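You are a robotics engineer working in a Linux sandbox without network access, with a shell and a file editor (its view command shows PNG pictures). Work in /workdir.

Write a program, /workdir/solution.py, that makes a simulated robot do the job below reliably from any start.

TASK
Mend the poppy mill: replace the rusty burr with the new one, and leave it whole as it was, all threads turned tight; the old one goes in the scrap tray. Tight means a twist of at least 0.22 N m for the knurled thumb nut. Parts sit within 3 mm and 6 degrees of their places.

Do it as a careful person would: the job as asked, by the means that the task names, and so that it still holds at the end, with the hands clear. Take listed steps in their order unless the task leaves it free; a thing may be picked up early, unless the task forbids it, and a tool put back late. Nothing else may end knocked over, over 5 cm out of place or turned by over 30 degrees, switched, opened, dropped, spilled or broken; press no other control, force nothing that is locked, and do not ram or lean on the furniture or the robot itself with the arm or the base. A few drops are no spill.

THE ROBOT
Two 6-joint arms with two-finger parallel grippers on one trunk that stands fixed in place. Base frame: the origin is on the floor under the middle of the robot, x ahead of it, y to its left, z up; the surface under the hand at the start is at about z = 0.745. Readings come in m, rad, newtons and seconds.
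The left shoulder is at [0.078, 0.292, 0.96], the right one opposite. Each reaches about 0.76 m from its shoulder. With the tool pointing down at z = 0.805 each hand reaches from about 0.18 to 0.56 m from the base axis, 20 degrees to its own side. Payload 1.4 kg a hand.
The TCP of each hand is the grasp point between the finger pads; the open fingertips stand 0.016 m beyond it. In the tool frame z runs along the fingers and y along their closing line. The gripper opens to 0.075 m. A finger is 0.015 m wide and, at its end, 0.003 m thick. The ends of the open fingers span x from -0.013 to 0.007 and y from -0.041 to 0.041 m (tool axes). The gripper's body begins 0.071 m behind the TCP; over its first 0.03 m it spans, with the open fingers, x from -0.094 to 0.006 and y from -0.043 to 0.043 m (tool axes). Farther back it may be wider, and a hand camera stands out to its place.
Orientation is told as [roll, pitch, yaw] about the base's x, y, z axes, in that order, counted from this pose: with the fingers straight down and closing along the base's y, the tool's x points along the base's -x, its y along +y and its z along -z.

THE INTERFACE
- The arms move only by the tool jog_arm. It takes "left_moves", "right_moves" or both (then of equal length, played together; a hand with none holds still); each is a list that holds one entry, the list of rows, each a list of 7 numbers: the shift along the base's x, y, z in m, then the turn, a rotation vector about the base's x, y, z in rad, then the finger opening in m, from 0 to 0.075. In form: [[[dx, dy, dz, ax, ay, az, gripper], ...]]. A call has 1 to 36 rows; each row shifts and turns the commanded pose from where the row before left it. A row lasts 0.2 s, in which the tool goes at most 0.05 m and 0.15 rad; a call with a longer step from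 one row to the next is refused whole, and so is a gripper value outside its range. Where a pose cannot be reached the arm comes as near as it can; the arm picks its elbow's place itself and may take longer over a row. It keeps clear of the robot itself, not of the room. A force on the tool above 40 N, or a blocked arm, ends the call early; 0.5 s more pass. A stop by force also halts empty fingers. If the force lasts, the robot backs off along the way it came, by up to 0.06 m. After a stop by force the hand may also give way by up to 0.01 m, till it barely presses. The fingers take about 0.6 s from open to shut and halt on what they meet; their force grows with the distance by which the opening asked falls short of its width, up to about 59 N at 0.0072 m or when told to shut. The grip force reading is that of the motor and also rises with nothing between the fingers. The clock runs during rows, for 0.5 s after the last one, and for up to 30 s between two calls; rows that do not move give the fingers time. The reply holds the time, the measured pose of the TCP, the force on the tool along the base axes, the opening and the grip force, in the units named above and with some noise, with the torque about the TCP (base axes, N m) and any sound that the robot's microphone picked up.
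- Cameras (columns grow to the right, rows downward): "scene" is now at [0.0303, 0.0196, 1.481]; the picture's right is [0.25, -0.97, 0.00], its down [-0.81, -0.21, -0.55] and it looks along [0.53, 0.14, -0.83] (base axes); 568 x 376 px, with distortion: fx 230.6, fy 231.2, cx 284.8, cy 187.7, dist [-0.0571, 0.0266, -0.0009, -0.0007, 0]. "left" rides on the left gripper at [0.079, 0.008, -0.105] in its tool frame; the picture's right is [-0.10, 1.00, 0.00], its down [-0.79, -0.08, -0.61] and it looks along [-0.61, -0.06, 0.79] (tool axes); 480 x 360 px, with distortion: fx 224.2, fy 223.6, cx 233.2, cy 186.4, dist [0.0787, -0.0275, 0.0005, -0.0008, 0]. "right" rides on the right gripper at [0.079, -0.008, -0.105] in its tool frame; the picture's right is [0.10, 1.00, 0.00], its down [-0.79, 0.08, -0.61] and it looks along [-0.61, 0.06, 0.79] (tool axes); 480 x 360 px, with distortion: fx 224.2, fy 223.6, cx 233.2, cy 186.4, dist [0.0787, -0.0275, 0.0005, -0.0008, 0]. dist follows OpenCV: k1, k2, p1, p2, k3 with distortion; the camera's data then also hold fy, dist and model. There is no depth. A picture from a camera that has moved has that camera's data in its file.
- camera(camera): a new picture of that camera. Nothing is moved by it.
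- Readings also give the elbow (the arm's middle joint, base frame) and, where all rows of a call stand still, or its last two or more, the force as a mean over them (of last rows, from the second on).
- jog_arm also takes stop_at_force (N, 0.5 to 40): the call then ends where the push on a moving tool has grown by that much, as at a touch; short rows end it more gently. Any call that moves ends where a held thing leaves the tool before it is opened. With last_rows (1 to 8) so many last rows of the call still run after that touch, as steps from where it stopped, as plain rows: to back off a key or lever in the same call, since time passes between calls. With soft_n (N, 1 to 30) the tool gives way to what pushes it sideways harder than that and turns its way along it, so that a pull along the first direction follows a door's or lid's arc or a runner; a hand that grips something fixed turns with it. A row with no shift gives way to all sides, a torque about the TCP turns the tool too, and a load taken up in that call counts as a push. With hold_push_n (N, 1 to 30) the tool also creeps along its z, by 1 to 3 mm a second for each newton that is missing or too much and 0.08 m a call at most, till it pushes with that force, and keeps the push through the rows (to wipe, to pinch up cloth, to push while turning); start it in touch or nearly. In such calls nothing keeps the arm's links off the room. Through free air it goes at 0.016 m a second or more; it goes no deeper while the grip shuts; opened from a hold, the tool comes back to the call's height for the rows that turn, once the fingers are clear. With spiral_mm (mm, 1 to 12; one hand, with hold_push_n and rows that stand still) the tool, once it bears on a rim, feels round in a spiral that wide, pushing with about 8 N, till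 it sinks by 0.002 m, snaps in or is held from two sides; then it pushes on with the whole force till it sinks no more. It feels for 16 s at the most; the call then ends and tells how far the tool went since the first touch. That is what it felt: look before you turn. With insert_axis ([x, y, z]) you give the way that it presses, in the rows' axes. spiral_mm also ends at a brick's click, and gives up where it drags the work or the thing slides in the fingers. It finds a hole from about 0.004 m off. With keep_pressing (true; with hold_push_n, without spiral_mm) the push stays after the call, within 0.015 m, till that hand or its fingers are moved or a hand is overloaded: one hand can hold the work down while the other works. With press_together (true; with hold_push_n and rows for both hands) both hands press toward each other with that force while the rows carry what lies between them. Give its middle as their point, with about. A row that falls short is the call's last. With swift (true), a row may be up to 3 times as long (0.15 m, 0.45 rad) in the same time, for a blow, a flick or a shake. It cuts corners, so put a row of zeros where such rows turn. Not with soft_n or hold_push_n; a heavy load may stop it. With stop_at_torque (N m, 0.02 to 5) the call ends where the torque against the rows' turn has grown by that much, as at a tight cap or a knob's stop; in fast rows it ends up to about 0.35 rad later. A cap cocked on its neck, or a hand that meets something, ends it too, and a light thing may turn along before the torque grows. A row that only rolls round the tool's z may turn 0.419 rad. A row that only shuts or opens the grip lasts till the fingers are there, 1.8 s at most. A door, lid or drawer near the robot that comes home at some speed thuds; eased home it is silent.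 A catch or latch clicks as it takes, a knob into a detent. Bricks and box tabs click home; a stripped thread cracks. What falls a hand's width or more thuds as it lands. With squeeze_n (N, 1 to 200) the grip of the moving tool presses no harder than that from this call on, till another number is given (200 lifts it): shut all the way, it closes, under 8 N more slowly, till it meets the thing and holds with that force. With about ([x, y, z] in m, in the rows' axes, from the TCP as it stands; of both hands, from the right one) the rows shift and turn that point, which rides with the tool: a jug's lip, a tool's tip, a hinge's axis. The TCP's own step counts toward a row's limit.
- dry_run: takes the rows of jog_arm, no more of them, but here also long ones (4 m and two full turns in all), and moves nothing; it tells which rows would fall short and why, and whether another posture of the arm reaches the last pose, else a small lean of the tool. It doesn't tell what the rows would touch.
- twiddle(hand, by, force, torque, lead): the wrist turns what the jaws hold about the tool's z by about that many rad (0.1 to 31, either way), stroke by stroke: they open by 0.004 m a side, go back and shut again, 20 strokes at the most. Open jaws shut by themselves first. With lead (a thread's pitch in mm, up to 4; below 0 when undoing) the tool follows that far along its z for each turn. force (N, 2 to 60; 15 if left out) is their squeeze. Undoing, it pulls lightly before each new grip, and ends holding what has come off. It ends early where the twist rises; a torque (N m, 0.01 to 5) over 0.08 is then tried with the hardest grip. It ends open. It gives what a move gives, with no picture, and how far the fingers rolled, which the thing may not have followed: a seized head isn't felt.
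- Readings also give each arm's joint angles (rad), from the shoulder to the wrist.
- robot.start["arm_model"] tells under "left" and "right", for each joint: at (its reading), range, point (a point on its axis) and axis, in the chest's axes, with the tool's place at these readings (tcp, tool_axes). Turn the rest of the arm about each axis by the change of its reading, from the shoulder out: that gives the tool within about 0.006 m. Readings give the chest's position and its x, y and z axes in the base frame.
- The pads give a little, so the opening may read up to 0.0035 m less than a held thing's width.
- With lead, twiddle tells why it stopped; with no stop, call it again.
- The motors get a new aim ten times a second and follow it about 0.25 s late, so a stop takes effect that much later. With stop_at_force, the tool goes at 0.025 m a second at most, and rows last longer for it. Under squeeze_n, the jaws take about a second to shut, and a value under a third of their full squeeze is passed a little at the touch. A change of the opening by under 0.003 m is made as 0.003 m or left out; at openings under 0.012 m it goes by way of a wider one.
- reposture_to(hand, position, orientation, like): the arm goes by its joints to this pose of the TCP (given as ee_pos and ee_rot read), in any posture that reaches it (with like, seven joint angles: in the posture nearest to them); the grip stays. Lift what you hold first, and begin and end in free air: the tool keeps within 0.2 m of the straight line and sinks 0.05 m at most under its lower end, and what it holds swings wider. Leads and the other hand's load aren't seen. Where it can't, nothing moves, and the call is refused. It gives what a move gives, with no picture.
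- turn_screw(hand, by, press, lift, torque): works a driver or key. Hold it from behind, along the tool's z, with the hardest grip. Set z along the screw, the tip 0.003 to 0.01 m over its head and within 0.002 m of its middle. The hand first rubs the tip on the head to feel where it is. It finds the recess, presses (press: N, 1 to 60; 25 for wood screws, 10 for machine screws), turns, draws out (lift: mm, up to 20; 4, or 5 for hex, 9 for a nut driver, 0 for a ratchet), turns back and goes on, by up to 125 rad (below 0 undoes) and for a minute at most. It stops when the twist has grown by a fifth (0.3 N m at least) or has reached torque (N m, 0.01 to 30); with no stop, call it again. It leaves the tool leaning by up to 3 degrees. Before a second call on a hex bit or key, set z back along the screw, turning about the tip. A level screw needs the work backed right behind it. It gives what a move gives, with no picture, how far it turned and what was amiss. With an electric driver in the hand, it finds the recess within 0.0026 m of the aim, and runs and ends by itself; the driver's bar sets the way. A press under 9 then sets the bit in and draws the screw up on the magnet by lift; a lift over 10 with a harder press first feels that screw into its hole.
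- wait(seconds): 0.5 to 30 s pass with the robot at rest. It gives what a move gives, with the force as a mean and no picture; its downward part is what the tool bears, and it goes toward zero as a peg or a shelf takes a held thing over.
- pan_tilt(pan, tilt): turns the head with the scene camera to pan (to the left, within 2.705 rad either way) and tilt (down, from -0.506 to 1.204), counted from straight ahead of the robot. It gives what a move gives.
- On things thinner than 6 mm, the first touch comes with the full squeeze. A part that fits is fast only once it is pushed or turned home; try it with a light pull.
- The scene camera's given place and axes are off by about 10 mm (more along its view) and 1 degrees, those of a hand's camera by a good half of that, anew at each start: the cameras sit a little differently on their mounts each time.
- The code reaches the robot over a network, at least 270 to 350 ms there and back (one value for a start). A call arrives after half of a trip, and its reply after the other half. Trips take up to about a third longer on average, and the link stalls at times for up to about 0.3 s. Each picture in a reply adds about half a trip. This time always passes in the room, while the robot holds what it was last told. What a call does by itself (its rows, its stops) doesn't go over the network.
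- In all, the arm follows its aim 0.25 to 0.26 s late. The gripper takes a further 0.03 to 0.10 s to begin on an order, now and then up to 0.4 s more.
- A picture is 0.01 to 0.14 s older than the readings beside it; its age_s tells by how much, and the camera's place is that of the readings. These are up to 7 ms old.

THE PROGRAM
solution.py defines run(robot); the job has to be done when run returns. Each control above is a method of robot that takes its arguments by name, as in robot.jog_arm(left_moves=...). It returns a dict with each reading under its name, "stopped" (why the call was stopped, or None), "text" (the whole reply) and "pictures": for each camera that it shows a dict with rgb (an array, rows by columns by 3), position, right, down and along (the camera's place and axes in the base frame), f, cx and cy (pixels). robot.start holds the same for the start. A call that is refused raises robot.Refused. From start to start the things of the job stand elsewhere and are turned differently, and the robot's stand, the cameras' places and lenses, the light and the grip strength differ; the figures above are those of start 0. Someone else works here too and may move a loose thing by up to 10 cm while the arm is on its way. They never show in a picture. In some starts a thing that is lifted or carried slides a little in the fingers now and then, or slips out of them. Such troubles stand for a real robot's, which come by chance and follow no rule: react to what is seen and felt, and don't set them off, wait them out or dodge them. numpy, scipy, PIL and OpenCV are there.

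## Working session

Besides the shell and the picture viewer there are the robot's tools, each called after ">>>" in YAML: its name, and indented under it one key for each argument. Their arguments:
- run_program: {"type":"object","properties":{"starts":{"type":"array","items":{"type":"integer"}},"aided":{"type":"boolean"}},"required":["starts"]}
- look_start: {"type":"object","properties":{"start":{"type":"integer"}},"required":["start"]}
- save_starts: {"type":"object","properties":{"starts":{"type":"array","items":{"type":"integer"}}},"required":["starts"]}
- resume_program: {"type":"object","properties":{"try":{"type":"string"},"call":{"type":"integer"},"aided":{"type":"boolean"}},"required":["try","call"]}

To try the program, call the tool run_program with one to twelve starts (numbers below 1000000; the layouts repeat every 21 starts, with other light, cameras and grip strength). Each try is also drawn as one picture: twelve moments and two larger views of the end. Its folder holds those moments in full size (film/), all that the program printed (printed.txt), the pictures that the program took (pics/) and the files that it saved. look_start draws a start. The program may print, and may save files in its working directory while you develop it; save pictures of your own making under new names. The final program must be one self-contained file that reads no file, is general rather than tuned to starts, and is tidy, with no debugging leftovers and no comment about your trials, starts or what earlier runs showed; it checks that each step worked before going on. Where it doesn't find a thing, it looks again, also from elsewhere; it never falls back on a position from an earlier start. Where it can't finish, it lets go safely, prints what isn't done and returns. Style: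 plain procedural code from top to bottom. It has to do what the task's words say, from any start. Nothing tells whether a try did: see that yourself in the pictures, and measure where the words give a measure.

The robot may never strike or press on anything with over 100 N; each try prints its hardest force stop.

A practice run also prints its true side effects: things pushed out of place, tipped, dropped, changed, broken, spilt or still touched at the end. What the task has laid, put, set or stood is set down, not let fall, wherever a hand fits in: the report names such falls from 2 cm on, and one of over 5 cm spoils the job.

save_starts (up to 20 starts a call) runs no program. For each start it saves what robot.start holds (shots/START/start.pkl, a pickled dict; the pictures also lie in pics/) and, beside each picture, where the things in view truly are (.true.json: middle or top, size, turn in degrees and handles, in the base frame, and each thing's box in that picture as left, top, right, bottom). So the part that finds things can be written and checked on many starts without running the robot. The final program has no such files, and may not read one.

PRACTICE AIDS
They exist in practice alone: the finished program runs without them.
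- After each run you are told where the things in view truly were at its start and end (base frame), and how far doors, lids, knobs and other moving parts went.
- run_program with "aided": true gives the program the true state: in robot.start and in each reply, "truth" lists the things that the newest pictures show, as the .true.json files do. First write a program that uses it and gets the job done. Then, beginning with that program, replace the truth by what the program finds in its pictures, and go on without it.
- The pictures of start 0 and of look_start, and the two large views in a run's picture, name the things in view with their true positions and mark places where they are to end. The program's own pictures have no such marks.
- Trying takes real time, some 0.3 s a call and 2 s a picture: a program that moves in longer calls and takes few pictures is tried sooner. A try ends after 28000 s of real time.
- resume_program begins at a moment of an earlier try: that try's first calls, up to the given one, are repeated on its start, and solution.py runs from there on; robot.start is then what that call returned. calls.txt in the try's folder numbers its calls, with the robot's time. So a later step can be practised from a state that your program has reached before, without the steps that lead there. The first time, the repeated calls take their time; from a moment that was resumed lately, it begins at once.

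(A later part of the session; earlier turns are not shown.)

```bash
cd /workdir && cat > /tmp/e.py <<'E'
import sys; sys.path.insert(0,'/workdir')
from ed import *
rep('''def attitudes(arm, part, place, choices, on_mill=False):''','''def hand_points(opening):
    return np.r_[BODY, both_fingers(subdivide(np.r_[FINGER, FINGER_ROOT], 3)[0], opening)]


def room_to_stand(arm, q, hand):
    """How far the hand is from the robot's own stand, as the robot reckons it."""
    p, R, _ = forward(arm, q)
    points = p + (GRIP_POINT + hand) @ R.T
    return points[points[:, 2] < STAND_TOP, 0].min(initial=1.0) - STAND_FRONT


def attitudes(arm, part, place, choices, on_mill=False):''')
rep('''    hand = np.r_[BODY, both_fingers(subdivide(np.r_[FINGER, FINGER_ROOT], 3)[0], opening_for(part))]
''','''    hand = hand_points(opening_for(part))
''')
rep('''        p_read, R_read, _ = forward(arm, q)
        points = p_read + (GRIP_POINT + hand) @ R_read.T
        if points[points[:, 2] < STAND_TOP, 0].min(initial=1.0) < STAND_FRONT + spare:
''','''        if room_to_stand(arm, q, hand) < spare:
''')
rep('''    for _ in range(40):
        if joints_for(arm, p, R)[1] > 0.05:
            return travel(arm, p, R)
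        p = p - 0.01 * heading(out)
''','''    hand, cylinders = hand_points(WIDE_OPEN), obstacles([])
    for shift in sorted(np.arange(-0.4, 0.15, 0.01), key=abs):
        place = p + shift * heading(out)
        while clearance(place + hand @ R.T, cylinders) < 0.012:
            place = place + 0.01 * UP
        q, room = joints_for(arm, place, R)
        if room > 0.05 and room_to_stand(arm, q, hand) > 0.01:
            return travel(arm, place, R)
''')
rep('''    return np.array(rows + [[*world.board[:2], 0.115, 0.012]] * (world.new not in ignored)).reshape(-1, 4)''','''    return np.array(rows + [[*world.board[:2], 0.115, 0.012]] * (world.new not in ignored)).reshape(-1, 4)''')
E
python /tmp/e.py; export OMP_NUM_THREADS=1; (python mock.py v 3 1 > /tmp/m1.txt & python mock.py v 12 0 > /tmp/m2.txt; wait); tail -qn3 /tmp/m1.txt /tmp/m2.txt | cut -c1-200
```

```text
    nut mill [492. 206. 135.] yaw 83 rel 95 lean -20 [-0.07, 0.68, 1.3, 1.24, 1.22, 1.34]
    cap mill [492. 206. 143.] yaw 83 rel 95 lean -20 [-0.07, 0.68, 1.28, 1.27, 1.22, 1.34]
3/1 mill [482. 224.] ok t=754 cpu=10 relays=['new']
    nut mill [447. -25. 135.] yaw 64 rel 104 lean -20 [0.51, 0.86, 0.93, 1.29, 1.23, 1.63]
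    cap mill [447. -25. 143.] yaw 64 rel 104 lean -20 [0.51, 0.86, 0.9, 1.32, 1.23, 1.63]
12/0 mill [435. -25.] ok t=809 cpu=11 relays=['new']
```

>>> run_program:
  starts: [1,2,3,4,5,6,7,8,9,12,15,17]
  aided: true

```text
start 1: the program ran to its end; ended at 1010 s after 572 calls; force stops 0; side effects: none; picture: runs/033_start1/film.png
truly, at the start (base frame, m): poppy mill foot middle [0.456, 0.171, 0.821], turned -109.0 degrees; new burr middle [0.5, 0.398, 0.757], turned -30.0 degrees; dark runner middle [0.456, 0.171, 0.809], turned -109.0 degrees; brass hopper middle [0.456, 0.171, 0.837], turned -109.0 degrees; mill crank middle [0.445, 0.14, 0.868], turned -109.0 degrees; thrust collar middle [0.456, 0.171, 0.867], turned -109.0 degrees; knurled thumb nut middle [0.456, 0.171, 0.88], turned -109.0 degrees; axle cap middle [0.456, 0.171, 0.896], turned -109.0 degrees; rusty burr middle [0.456, 0.171, 0.793], turned -109.0 degrees; scrap top [0.504, -0.092, 0.749], turned -102.0 degrees; serviette middle [0.544, -0.363, 0.766], its own corners [[0.512, -0.341, 0.746], [0.521, -0.447, 0.746], [0.634, -0.363, 0.757], [0.534, -0.266, 0.746]], 22% lying open; scrap tray middle [0.504, -0.092, 0.756], turned -102.0 degrees; spares board middle [0.527, 0.38, 0.75], turned -79.0 degrees
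truly, at the end (base frame, m): poppy mill foot middle [0.456, 0.171, 0.821], turned -109.0 degrees; new burr middle [0.456, 0.171, 0.793], turned -108.0 degrees; dark runner middle [0.456, 0.171, 0.809], turned -108.0 degrees; brass hopper middle [0.455, 0.171, 0.837], turned -109.0 degrees; mill crank middle [0.444, 0.14, 0.868], turned -111.0 degrees; thrust collar middle [0.456, 0.171, 0.867], turned -99.0 degrees; knurled thumb nut middle [0.456, 0.171, 0.88], turned -36.0 degrees; axle cap middle [0.456, 0.171, 0.896], turned -110.0 degrees; rusty burr middle [0.505, -0.094, 0.755], turned 176.0 degrees; scrap top [0.504, -0.092, 0.749], turned -102.0 degrees; spares board middle [0.523, 0.378, 0.75], turned -77.0 degrees; serviette middle [0.544, -0.363, 0.766], its own corners [[0.512, -0.341, 0.746], [0.521, -0.447, 0.746], [0.634, -0.363, 0.757], [0.534, -0.266, 0.746]], 22% lying open
337 Trouble: the collar does not go home.
396 Trouble: the nut does not go home.
572 The mill is mended and the rusty burr is in the scrap tray.
calls 572 t 1009.5 real 2370

start 2: the program ran to its end; ended at 547 s after 294 calls; force stops 0; side effects: none; picture: runs/033_start2/film.png
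truly, at the start (base frame, m): poppy mill foot middle [0.309, 0.133, 0.821], turned -77.0 degrees; new burr middle [0.524, 0.298, 0.757], turned -91.0 degrees; dark runner middle [0.309, 0.132, 0.809], turned -77.0 degrees; brass hopper middle [0.309, 0.132, 0.837], turned -77.0 degrees; mill crank middle [0.317, 0.1, 0.868], turned -77.0 degrees; knurled thumb nut middle [0.309, 0.133, 0.88], turned -77.0 degrees; axle cap middle [0.309, 0.133, 0.896], turned -77.0 degrees; rusty burr middle [0.309, 0.132, 0.793], turned -77.0 degrees; scrap top [0.498, -0.144, 0.749], turned -95.0 degrees; serviette middle [0.544, -0.413, 0.766], its own corners [[0.512, -0.391, 0.746], [0.521, -0.497, 0.746], [0.634, -0.413, 0.757], [0.534, -0.316, 0.746]], 22% lying open; scrap tray middle [0.498, -0.144, 0.756], turned -95.0 degrees; spares board middle [0.524, 0.298, 0.75], turned -91.0 degrees
truly, at the end (base frame, m): poppy mill foot middle [0.309, 0.133, 0.821], turned -77.0 degrees; new burr middle [0.309, 0.132, 0.793], turned -77.0 degrees; dark runner middle [0.505, -0.144, 0.759], turned -116.0 degrees; brass hopper middle [0.258, 0.416, 0.769], turned 46.0 degrees; mill crank middle [0.282, 0.44, 0.8], turned 46.0 degrees; thrust collar middle [0.304, 0.337, 0.751], turned 41.0 degrees; knurled thumb nut middle [0.362, 0.259, 0.752], turned 90.0 degrees; axle cap middle [0.272, 0.256, 0.753], turned -55.0 degrees; rusty burr middle [0.267, -0.104, 0.751], turned -107.0 degrees; scrap top [0.498, -0.144, 0.749], turned -95.0 degrees; serviette middle [0.544, -0.413, 0.766], its own corners [[0.512, -0.391, 0.746], [0.521, -0.497, 0.746], [0.634, -0.413, 0.757], [0.534, -0.316, 0.746]], 22% lying open; scrap tray middle [0.498, -0.144, 0.756], turned -95.0 degrees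; spares board middle [0.524, 0.298, 0.75], turned -91.0 degrees
87 Trouble: the nut slipped out of the fingers.
107 Trouble: the collar slipped out of the fingers.
142 Trouble: the runner slipped out of the fingers.
159 Trouble: the rusty burr slipped out of the fingers.
272 Trouble: the runner is out of reach.
278 Trouble: the runner is out of reach.
284 Trouble: the runner is out of reach.
290 Trouble: the runner is out of reach.
290 Not done: putting on the runner, putting on the hopper, putting on the collar, putting on the nut, turning the nut tight, putting on the cap, checking the mill.
calls 294 t 547.2 real 1009

start 3: the program ran to its end; ended at 875 s after 494 calls; force stops 0; side effects: none; picture: runs/033_start3/film.png
truly, at the start (base frame, m): poppy mill foot middle [0.486, 0.23, 0.821], turned -114.0 degrees; new burr middle [0.553, 0.46, 0.757], turned 147.0 degrees; dark runner middle [0.486, 0.23, 0.809], turned -114.0 degrees; brass hopper middle [0.486, 0.23, 0.837], turned -114.0 degrees; mill crank middle [0.473, 0.199, 0.868], turned -114.0 degrees; thrust collar middle [0.486, 0.23, 0.867], turned -114.0 degrees; knurled thumb nut middle [0.486, 0.23, 0.88], turned -114.0 degrees; axle cap middle [0.486, 0.23, 0.896], turned -114.0 degrees; rusty burr middle [0.486, 0.23, 0.793], turned -114.0 degrees; scrap top [0.496, -0.053, 0.749], turned -81.0 degrees; serviette middle [0.544, -0.313, 0.766], its own corners [[0.512, -0.291, 0.746], [0.521, -0.397, 0.746], [0.634, -0.313, 0.757], [0.534, -0.216, 0.746]], 22% lying open; scrap tray middle [0.496, -0.053, 0.756], turned -81.0 degrees; spares board middle [0.528, 0.442, 0.75], turned -105.0 degrees
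truly, at the end (base frame, m): poppy mill foot middle [0.486, 0.23, 0.821], turned -114.0 degrees; new burr middle [0.486, 0.23, 0.793], turned 65.0 degrees; dark runner middle [0.486, 0.23, 0.809], turned -113.0 degrees; brass hopper middle [0.486, 0.229, 0.837], turned -115.0 degrees; mill crank middle [0.471, 0.2, 0.868], turned -117.0 degrees; thrust collar middle [0.487, 0.23, 0.867], turned -122.0 degrees; knurled thumb nut middle [0.486, 0.23, 0.88], turned -60.0 degrees; axle cap middle [0.486, 0.23, 0.896], turned -112.0 degrees; rusty burr middle [0.499, -0.054, 0.755], turned 169.0 degrees; scrap top [0.496, -0.053, 0.749], turned -81.0 degrees; spares board middle [0.528, 0.442, 0.75], turned -105.0 degrees; serviette middle [0.544, -0.313, 0.766], its own corners [[0.512, -0.291, 0.746], [0.521, -0.397, 0.746], [0.634, -0.313, 0.757], [0.534, -0.216, 0.746]], 22% lying open
121 Trouble: the hopper slipped out of the fingers.
494 The mill is mended and the rusty burr is in the scrap tray.
calls 494 t 874.8 real 1933

start 4: the program ran to its end; ended at 954 s after 537 calls; force stops 0; side effects: none; picture: runs/033_start4/film.png
truly, at the start (base frame, m): poppy mill foot middle [0.456, 0.07, 0.821], turned -70.0 degrees; new burr middle [0.541, 0.294, 0.757], turned -143.0 degrees; dark runner middle [0.456, 0.07, 0.809], turned -70.0 degrees; brass hopper middle [0.456, 0.07, 0.837], turned -70.0 degrees; mill crank middle [0.468, 0.038, 0.868], turned -70.0 degrees; thrust collar middle [0.456, 0.07, 0.867], turned -70.0 degrees; knurled thumb nut middle [0.456, 0.07, 0.88], turned -70.0 degrees; axle cap middle [0.456, 0.07, 0.896], turned -70.0 degrees; rusty burr middle [0.456, 0.07, 0.793], turned -70.0 degrees; scrap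 top [0.506, -0.124, 0.749], turned -77.0 degrees; scrap tray middle [0.506, -0.124, 0.756], turned -77.0 degrees; spares board middle [0.52, 0.3, 0.75], turned -89.0 degrees; blue shorts middle [0.589, 0.625, 0.78], its own corners (two of the hem, then the upper outer ends) [[0.548, 0.633, 0.746], [0.56, 0.534, 0.746], [0.671, 0.524, 0.75], [0.702, 0.653, 0.748]], the middle of its top edge [0.618, 0.561, 0.746], 18% lying open
truly, at the end (base frame, m): poppy mill foot middle [0.456, 0.07, 0.821], turned -70.0 degrees; new burr middle [0.456, 0.07, 0.793], turned 109.0 degrees; dark runner middle [0.456, 0.07, 0.809], turned -67.0 degrees; brass hopper middle [0.456, 0.07, 0.837], turned -67.0 degrees; mill crank middle [0.468, 0.039, 0.868], turned -69.0 degrees; thrust collar middle [0.456, 0.07, 0.867], turned -74.0 degrees; knurled thumb nut middle [0.456, 0.07, 0.88], turned -130.0 degrees; axle cap middle [0.456, 0.07, 0.896], turned -70.0 degrees; rusty burr middle [0.507, -0.124, 0.755], turned -116.0 degrees; scrap top [0.506, -0.124, 0.749], turned -77.0 degrees; serviette middle [0.544, -0.413, 0.766], its own corners [[0.512, -0.391, 0.746], [0.52, -0.498, 0.746], [0.634, -0.413, 0.757], [0.534, -0.316, 0.746]], 22% lying open; spares board middle [0.52, 0.3, 0.75], turned -89.0 degrees; blue shorts middle [0.589, 0.625, 0.78], its own corners (two of the hem, then the upper outer ends) [[0.548, 0.633, 0.746], [0.56, 0.534, 0.746], [0.671, 0.524, 0.75], [0.702, 0.653, 0.748]], the middle of its top edge [0.618, 0.561, 0.746], 18% lying open
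537 The mill is mended and the rusty burr is in the scrap tray.
calls 537 t 953.6 real 2099

start 5: the program ran to its end; ended at 923 s after 535 calls; force stops 0; side effects: none; picture: runs/033_start5/film.png
truly, at the start (base frame, m): poppy mill foot middle [0.504, 0.134, 0.821], turned -103.0 degrees; new burr middle [0.534, 0.31, 0.757], turned -107.0 degrees; dark runner middle [0.504, 0.134, 0.809], turned -103.0 degrees; brass hopper middle [0.504, 0.134, 0.837], turned -103.0 degrees; mill crank middle [0.497, 0.101, 0.868], turned -103.0 degrees; thrust collar middle [0.504, 0.134, 0.867], turned -103.0 degrees; knurled thumb nut middle [0.504, 0.134, 0.88], turned -103.0 degrees; axle cap middle [0.504, 0.134, 0.896], turned -103.0 degrees; rusty burr middle [0.504, 0.134, 0.793], turned -103.0 degrees; scrap top [0.536, -0.087, 0.749], turned -65.0 degrees; scrap tray middle [0.536, -0.087, 0.756], turned -65.0 degrees; spares board middle [0.534, 0.31, 0.75], turned -107.0 degrees
truly, at the end (base frame, m): poppy mill foot middle [0.504, 0.133, 0.821], turned -102.0 degrees; new burr middle [0.504, 0.133, 0.793], turned -100.0 degrees; dark runner middle [0.504, 0.134, 0.809], turned -103.0 degrees; brass hopper middle [0.504, 0.134, 0.837], turned -102.0 degrees; mill crank middle [0.497, 0.101, 0.868], turned -103.0 degrees; thrust collar middle [0.505, 0.134, 0.867], turned -105.0 degrees; knurled thumb nut middle [0.504, 0.133, 0.88], turned -82.0 degrees; axle cap middle [0.504, 0.133, 0.896], turned -101.0 degrees; rusty burr middle [0.539, -0.088, 0.755], turned -156.0 degrees; scrap top [0.536, -0.087, 0.749], turned -65.0 degrees; serviette middle [0.544, -0.363, 0.766], its own corners [[0.512, -0.341, 0.746],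 [0.521, -0.447, 0.746], [0.634, -0.363, 0.757], [0.534, -0.266, 0.746]], 22% lying open; spares board middle [0.534, 0.31, 0.75], turned -107.0 degrees
299 Trouble: the hopper cannot be picked up.
535 The mill is mended and the rusty burr is in the scrap tray.
calls 535 t 923.0 real 2130

start 6: the program ran to its end; ended at 640 s after 360 calls; force stops 0; side effects: none; picture: runs/033_start6/film.png
truly, at the start (base frame, m): poppy mill foot middle [0.473, 0.162, 0.821], turned -121.0 degrees; new burr middle [0.507, 0.335, 0.757], turned 135.0 degrees; dark runner middle [0.473, 0.162, 0.809], turned -121.0 degrees; brass hopper middle [0.473, 0.162, 0.837], turned -121.0 degrees; mill crank middle [0.456, 0.134, 0.868], turned -121.0 degrees; thrust collar middle [0.473, 0.162, 0.867], turned -121.0 degrees; knurled thumb nut middle [0.473, 0.162, 0.88], turned -121.0 degrees; axle cap middle [0.473, 0.162, 0.896], turned -121.0 degrees; rusty burr middle [0.473, 0.162, 0.793], turned -121.0 degrees; scrap top [0.501, -0.065, 0.749], turned -74.0 degrees; scrap tray middle [0.501, -0.065, 0.756], turned -74.0 degrees
truly, at the end (base frame, m): poppy mill foot middle [0.473, 0.162, 0.821], turned -121.0 degrees; new burr middle [0.473, 0.163, 0.793], turned 60.0 degrees; dark runner middle [0.473, 0.163, 0.809], turned -121.0 degrees; brass hopper middle [0.296, 0.32, 0.778], turned 14.0 degrees; mill crank middle [0.339, 0.335, 0.785], turned 14.0 degrees; thrust collar middle [0.298, 0.233, 0.751], turned -119.0 degrees; knurled thumb nut middle [0.32, 0.159, 0.752], turned 97.0 degrees; axle cap middle [0.363, 0.213, 0.753], turned -118.0 degrees; rusty burr middle [0.503, -0.062, 0.755], turned -174.0 degrees; scrap top [0.501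, -0.065, 0.749], turned -74.0 degrees; spares board middle [0.522, 0.337, 0.75], turned -89.0 degrees; serviette middle [0.544, -0.363, 0.766], its own corners [[0.512, -0.341, 0.746], [0.52, -0.448, 0.746], [0.634, -0.363, 0.757], [0.534, -0.266, 0.746]], 22% lying open
165 Trouble: the hopper cannot be found.
314 Trouble: the hopper cannot be found.
328 Trouble: the hopper cannot be found.
342 Trouble: the hopper cannot be found.
356 Trouble: the hopper cannot be found.
356 Not done: putting on the hopper, putting on the collar, putting on the nut, turning the nut tight, putting on the cap, checking the mill.
calls 360 t 639.4 real 1243

start 7: the program ran to its end; ended at 531 s after 277 calls; force stops 0; side effects: pm wheel on the floor; picture: runs/033_start7/film.png
truly, at the start (base frame, m): poppy mill foot middle [0.38, 0.061, 0.821], turned -102.0 degrees; new burr middle [0.552, 0.265, 0.757], turned 34.0 degrees; dark runner middle [0.38, 0.061, 0.809], turned -102.0 degrees; brass hopper middle [0.38, 0.061, 0.837], turned -102.0 degrees; mill crank middle [0.373, 0.029, 0.868], turned -102.0 degrees; thrust collar middle [0.38, 0.061, 0.867], turned -102.0 degrees; knurled thumb nut middle [0.38, 0.061, 0.88], turned -102.0 degrees; axle cap middle [0.38, 0.061, 0.896], turned -102.0 degrees; rusty burr middle [0.38, 0.061, 0.793], turned -102.0 degrees; scrap top [0.545, -0.127, 0.749], turned -98.0 degrees; spares board middle [0.528, 0.271, 0.75], turned -113.0 degrees; scrap tray middle [0.545, -0.127, 0.756], turned -98.0 degrees
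truly, at the end (base frame, m): poppy mill foot middle [0.38, 0.061, 0.821], turned -102.0 degrees; new burr middle [0.552, 0.265, 0.757], turned 34.0 degrees; dark runner middle [0.384, 0.37, 0.755], turned -51.0 degrees; brass hopper middle [0.283, 0.293, 0.769], turned 2.0 degrees; mill crank middle [0.317, 0.294, 0.8], turned 2.0 degrees; thrust collar middle [0.253, 0.212, 0.751], turned -83.0 degrees; axle cap middle [0.28, 0.136, 0.753], turned -104.0 degrees; rusty burr middle [0.418, -0.127, 0.751], turned 174.0 degrees; scrap top [0.545, -0.127, 0.749], turned -98.0 degrees; serviette middle [0.544, -0.413, 0.766], its own corners [[0.512, -0.391, 0.746], [0.52, -0.498, 0.746], [0.634, -0.413, 0.757], [0.534, -0.316, 0.746]], 22% lying open; spares board middle [0.528, 0.271, 0.75], turned -113.0 degrees; blue shorts middle [0.589, 0.625, 0.78], its own corners (two of the hem, then the upper outer ends) [[0.548, 0.633, 0.746], [0.56, 0.534, 0.746], [0.671, 0.524, 0.75], [0.702, 0.653, 0.748]], the middle of its top edge [0.618, 0.561, 0.746], 18% lying open
96 Trouble: the nut slipped out of the fingers.
110 Trouble: the nut cannot be found.
125 Trouble: the collar slipped out of the fingers.
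141 Trouble: the hopper slipped out of the fingers.
227 Trouble: the right arm was stopped.
241 Trouble: the rusty burr cannot be found.
257 Trouble: the right camera does not make out the rusty burr.
273 Trouble: the right camera does not make out the rusty burr.
273 Not done: putting the rusty burr in the scrap tray, putting on the new burr, putting on the runner, putting on the hopper, putting on the collar, putting on the nut, turning the nut tight, putting on the cap, checking the mill.
calls 277 t 530.4 real 987

start 8: the program ran to its end; ended at 939 s after 530 calls; force stops 0; side effects: none; picture: runs/033_start8/film.png
truly, at the start (base frame, m): poppy mill foot middle [0.45, 0.021, 0.821], turned -88.0 degrees; new burr middle [0.527, 0.227, 0.757], turned -109.0 degrees; dark runner middle [0.45, 0.021, 0.809], turned -88.0 degrees; brass hopper middle [0.45, 0.021, 0.837], turned -88.0 degrees; mill crank middle [0.451, -0.012, 0.868], turned -88.0 degrees; thrust collar middle [0.45, 0.021, 0.867], turned -88.0 degrees; knurled thumb nut middle [0.45, 0.021, 0.88], turned -88.0 degrees; axle cap middle [0.45, 0.021, 0.896], turned -88.0 degrees; rusty burr middle [0.45, 0.021, 0.793], turned -88.0 degrees; scrap top [0.526, -0.201, 0.749], turned -115.0 degrees; scrap tray middle [0.526, -0.201, 0.756], turned -115.0 degrees; blue shorts middle [0.589, 0.575, 0.78], its own corners (two of the hem, then the upper outer ends) [[0.548, 0.583, 0.746], [0.56, 0.484, 0.746], [0.671, 0.474, 0.75], [0.702, 0.603, 0.748]], the middle of its top edge [0.618, 0.511, 0.746], 18% lying open; spares board middle [0.527, 0.227, 0.75], turned -109.0 degrees
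truly, at the end (base frame, m): poppy mill foot middle [0.45, 0.021, 0.821], turned -88.0 degrees; new burr middle [0.45, 0.021, 0.793], turned -88.0 degrees; dark runner middle [0.45, 0.021, 0.809], turned -85.0 degrees; brass hopper middle [0.45, 0.021, 0.837], turned -84.0 degrees; mill crank middle [0.451, -0.012, 0.868], turned -87.0 degrees; thrust collar middle [0.45, 0.022, 0.867], turned -95.0 degrees; knurled thumb nut middle [0.45, 0.021, 0.88], turned -172.0 degrees; axle cap middle [0.45, 0.021, 0.896], turned -87.0 degrees; rusty burr middle [0.528, -0.202, 0.755], turned -164.0 degrees; scrap top [0.526, -0.201, 0.749], turned -115.0 degrees; serviette middle [0.544, -0.463, 0.766], its own corners [[0.512, -0.441, 0.746], [0.52, -0.548, 0.746], [0.634, -0.463, 0.757], [0.534, -0.366, 0.746]], 22% lying open; blue shorts middle [0.589, 0.575, 0.78], its own corners (two of the hem, then the upper outer ends) [[0.548, 0.583, 0.746], [0.56, 0.484, 0.746], [0.671, 0.474, 0.75], [0.702, 0.603, 0.748]], the middle of its top edge [0.618, 0.511, 0.746], 18% lying open; spares board middle [0.527, 0.227, 0.75], turned -109.0 degrees
530 The mill is mended and the rusty burr is in the scrap tray.
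calls 530 t 938.6 real 2150

start 9: the program ran to its end; ended at 1032 s after 600 calls; force stops 0; side effects: none; picture: runs/033_start9/film.png
truly, at the start (base frame, m): poppy mill foot middle [0.469, 0.048, 0.821], turned -73.0 degrees; new burr middle [0.52, 0.298, 0.757], turned -109.0 degrees; dark runner middle [0.469, 0.048, 0.809], turned -73.0 degrees; brass hopper middle [0.469, 0.048, 0.837], turned -73.0 degrees; mill crank middle [0.479, 0.016, 0.868], turned -73.0 degrees; thrust collar middle [0.469, 0.048, 0.867], turned -73.0 degrees; knurled thumb nut middle [0.469, 0.048, 0.88], turned -73.0 degrees; axle cap middle [0.469, 0.048, 0.896], turned -73.0 degrees; rusty burr middle [0.469, 0.048, 0.793], turned -73.0 degrees; scrap top [0.564, -0.206, 0.749], turned -71.0 degrees; scrap tray middle [0.564, -0.206, 0.756], turned -71.0 degrees; spares board middle [0.52, 0.298, 0.75], turned -109.0 degrees; blue shorts middle [0.589, 0.575, 0.78], its own corners (two of the hem, then the upper outer ends) [[0.548, 0.583, 0.746], [0.56, 0.484, 0.746], [0.671, 0.474, 0.75], [0.702, 0.603, 0.748]], the middle of its top edge [0.618, 0.511, 0.746], 18% lying open
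truly, at the end (base frame, m): poppy mill foot middle [0.469, 0.048, 0.821], turned -73.0 degrees; new burr middle [0.468, 0.048, 0.793], turned -73.0 degrees; dark runner middle [0.469, 0.049, 0.809], turned -70.0 degrees; brass hopper middle [0.469, 0.049, 0.837], turned -68.0 degrees; mill crank middle [0.48, 0.017, 0.868], turned -71.0 degrees; thrust collar middle [0.469, 0.049, 0.867], turned -77.0 degrees; knurled thumb nut middle [0.469, 0.048, 0.88], turned -170.0 degrees; axle cap middle [0.469, 0.048, 0.896], turned -78.0 degrees; rusty burr middle [0.565, -0.208, 0.755], turned -139.0 degrees; scrap top [0.564, -0.206, 0.749], turned -71.0 degrees; serviette middle [0.544, -0.463, 0.766], its own corners [[0.512, -0.441, 0.746], [0.52, -0.548, 0.746], [0.634, -0.463, 0.757], [0.534, -0.366, 0.746]], 22% lying open; spares board middle [0.52, 0.298, 0.75], turned -109.0 degrees; blue shorts middle [0.589, 0.575, 0.78], its own corners (two of the hem, then the upper outer ends) [[0.548, 0.583, 0.746], [0.56, 0.484, 0.746], [0.671, 0.474, 0.75], [0.702, 0.603, 0.748]], the middle of its top edge [0.618, 0.511, 0.746], 18% lying open
600 The mill is mended and the rusty burr is in the scrap tray.
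calls 600 t 1031.4 real 2398

start 12: the program ran to its end; ended at 488 s after 286 calls; force stops 0; side effects: pm wheel is still touched; picture: runs/033_start12/film.png
truly, at the start (base frame, m): poppy mill foot middle [0.44, -0.034, 0.821], turned -52.0 degrees; new burr middle [0.54, 0.156, 0.757], turned -119.0 degrees; dark runner middle [0.44, -0.034, 0.809], turned -52.0 degrees; brass hopper middle [0.44, -0.034, 0.837], turned -52.0 degrees; mill crank middle [0.461, -0.06, 0.868], turned -52.0 degrees; thrust collar middle [0.44, -0.034, 0.867], turned -52.0 degrees; knurled thumb nut middle [0.44, -0.034, 0.88], turned -52.0 degrees; axle cap middle [0.44, -0.034, 0.896], turned -52.0 degrees; rusty burr middle [0.44, -0.034, 0.793], turned -52.0 degrees; scrap top [0.558, -0.236, 0.749], turned -73.0 degrees; scrap tray middle [0.558, -0.236, 0.756], turned -73.0 degrees; spares board middle [0.527, 0.182, 0.75], turned -99.0 degrees; serviette middle [0.544, -0.513, 0.766], its own corners [[0.512, -0.491, 0.746], [0.52, -0.598, 0.746], [0.634, -0.513, 0.757], [0.534, -0.416, 0.746]], 22% lying open
truly, at the end (base frame, m): poppy mill foot middle [0.44, -0.034, 0.821], turned -52.0 degrees; new burr middle [0.54, 0.156, 0.757], turned -119.0 degrees; dark runner middle [0.44, -0.033, 0.809], turned -53.0 degrees; brass hopper middle [0.44, -0.033, 0.837], turned -55.0 degrees; mill crank middle [0.459, -0.061, 0.868], turned -55.0 degrees; knurled thumb nut middle [0.44, -0.034, 0.887], turned 120.0 degrees; axle cap middle [0.34, 0.05, 0.753], turned -71.0 degrees; rusty burr middle [0.44, -0.033, 0.793], turned -52.0 degrees; scrap top [0.558, -0.236, 0.749], turned -73.0 degrees; spares board middle [0.527, 0.182,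 0.75], turned -99.0 degrees; scrap tray middle [0.558, -0.236, 0.756], turned -73.0 degrees; mill leaflet middle [0.782, 0.036, 0.878], turned -93.0 degrees; serviette middle [0.544, -0.513, 0.766], its own corners [[0.512, -0.491, 0.746], [0.52, -0.598, 0.746], [0.634, -0.513, 0.757], [0.534, -0.416, 0.746]], 22% lying open
195 Trouble: the left arm was stopped.
220 Trouble: the left arm was stopped.
266 Trouble: the left arm was stopped.
284 Trouble: the left hand cannot reach.
284 Not done: taking off the nut, taking off the collar, taking off the hopper, taking off the runner, taking off the rusty burr, putting the rusty burr in the scrap tray, putting on the new burr, putting on the runner, putting on the hopper, putting on the collar, putting on the nut, turning the nut tight, putting on the cap, checking the mill.
284 The left hand is not clear: the left hand cannot reach.
calls 286 t 487.4 real 935

start 15: the program ran to its end; ended at 1142 s after 666 calls; force stops 0; side effects: none; picture: runs/033_start15/film.png
truly, at the start (base frame, m): poppy mill foot middle [0.47, 0.065, 0.821], turned -33.0 degrees; new burr middle [0.503, 0.317, 0.757], turned 102.0 degrees; dark runner middle [0.47, 0.065, 0.809], turned -33.0 degrees; brass hopper middle [0.47, 0.065, 0.837], turned -33.0 degrees; mill crank middle [0.498, 0.046, 0.868], turned -33.0 degrees; thrust collar middle [0.47, 0.065, 0.867], turned -33.0 degrees; knurled thumb nut middle [0.47, 0.065, 0.88], turned -33.0 degrees; axle cap middle [0.47, 0.065, 0.896], turned -33.0 degrees; rusty burr middle [0.47, 0.065, 0.793], turned -33.0 degrees; scrap top [0.544, -0.132, 0.749], turned -89.0 degrees; scrap tray middle [0.544, -0.132, 0.756], turned -89.0 degrees; spares board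 middle [0.52, 0.341, 0.75], turned -80.0 degrees; blue shorts middle [0.589, 0.625, 0.78], its own corners (two of the hem, then the upper outer ends) [[0.548, 0.633, 0.746], [0.56, 0.534, 0.746], [0.671, 0.524, 0.75], [0.702, 0.653, 0.748]], the middle of its top edge [0.618, 0.561, 0.746], 18% lying open
truly, at the end (base frame, m): poppy mill foot middle [0.47, 0.065, 0.821], turned -33.0 degrees; new burr middle [0.47, 0.065, 0.793], turned -34.0 degrees; dark runner middle [0.47, 0.065, 0.809], turned -31.0 degrees; brass hopper middle [0.47, 0.065, 0.837], turned -30.0 degrees; mill crank middle [0.498, 0.047, 0.868], turned -32.0 degrees; thrust collar middle [0.47, 0.065, 0.867], turned -40.0 degrees; knurled thumb nut middle [0.47, 0.065, 0.88], turned -90.0 degrees; axle cap middle [0.47, 0.065, 0.896], turned -36.0 degrees; rusty burr middle [0.544, -0.133, 0.755], turned -88.0 degrees; scrap top [0.544, -0.132, 0.749], turned -89.0 degrees; serviette middle [0.544, -0.413, 0.766], its own corners [[0.512, -0.391, 0.746], [0.52, -0.498, 0.746], [0.634, -0.413, 0.757], [0.534, -0.316, 0.746]], 22% lying open; spares board middle [0.526, 0.34, 0.75], turned -90.0 degrees; blue shorts middle [0.589, 0.625, 0.78], its own corners (two of the hem, then the upper outer ends) [[0.548, 0.633, 0.746], [0.56, 0.534, 0.746], [0.671, 0.524, 0.75], [0.702, 0.653, 0.748]], the middle of its top edge [0.618, 0.561, 0.746], 18% lying open
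351 Trouble: the hopper does not drop onto its pins.
435 Trouble: the hopper does not drop onto its pins.
666 The mill is mended and the rusty burr is in the scrap tray.
calls 666 t 1141.8 real 2726

start 17: the program ran to its end; ended at 797 s after 440 calls; force stops 0; side effects: none; picture: runs/033_start17/film.png
truly, at the start (base frame, m): poppy mill foot middle [0.522, 0.173, 0.821], turned -101.0 degrees; new burr middle [0.563, 0.379, 0.757], turned -42.0 degrees; dark runner middle [0.522, 0.173, 0.809], turned -101.0 degrees; brass hopper middle [0.522, 0.173, 0.837], turned -101.0 degrees; mill crank middle [0.516, 0.14, 0.868], turned -101.0 degrees; thrust collar middle [0.522, 0.173, 0.867], turned -101.0 degrees; knurled thumb nut middle [0.522, 0.173, 0.88], turned -101.0 degrees; axle cap middle [0.522, 0.173, 0.896], turned -101.0 degrees; rusty burr middle [0.522, 0.173, 0.793], turned -101.0 degrees; scrap top [0.564, -0.051, 0.749], turned -115.0 degrees; serviette middle [0.594, -0.363, 0.766], its own corners [[0.562, -0.341, 0.746], [0.571, -0.447, 0.746], [0.684, -0.363, 0.757], [0.584, -0.266, 0.746]], 22% lying open; scrap tray middle [0.564, -0.051, 0.756], turned -115.0 degrees; spares board middle [0.576, 0.382, 0.75], turned -58.0 degrees
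truly, at the end (base frame, m): poppy mill foot middle [0.522, 0.173, 0.821], turned -101.0 degrees; new burr middle [0.522, 0.173, 0.793], turned -99.0 degrees; dark runner middle [0.522, 0.174, 0.809], turned -100.0 degrees; brass hopper middle [0.319, 0.265, 0.769], turned -133.0 degrees; mill crank middle [0.296, 0.24, 0.8], turned -133.0 degrees; thrust collar middle [0.418, 0.268, 0.751], turned -153.0 degrees; knurled thumb nut middle [0.36, 0.152, 0.752], turned -61.0 degrees; axle cap middle [0.398, 0.208, 0.753], turned -116.0 degrees; rusty burr middle [0.564, -0.054, 0.755], turned -168.0 degrees; scrap top [0.564, -0.051, 0.749], turned -115.0 degrees; serviette middle [0.594, -0.363, 0.766], its own corners [[0.562, -0.341, 0.746], [0.571, -0.447, 0.746], [0.684, -0.363, 0.757], [0.584, -0.266, 0.746]], 22% lying open; spares board middle [0.576, 0.382, 0.75], turned -58.0 degrees
358 Trouble: the hopper cannot be picked up.
384 Trouble: the hopper cannot be picked up.
410 Trouble: the hopper cannot be picked up.
436 Trouble: the hopper cannot be picked up.
436 Not done: putting on the hopper, putting on the collar, putting on the nut, turning the nut tight, putting on the cap, checking the mill.
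calls 440 t 796.7 real 1543
```

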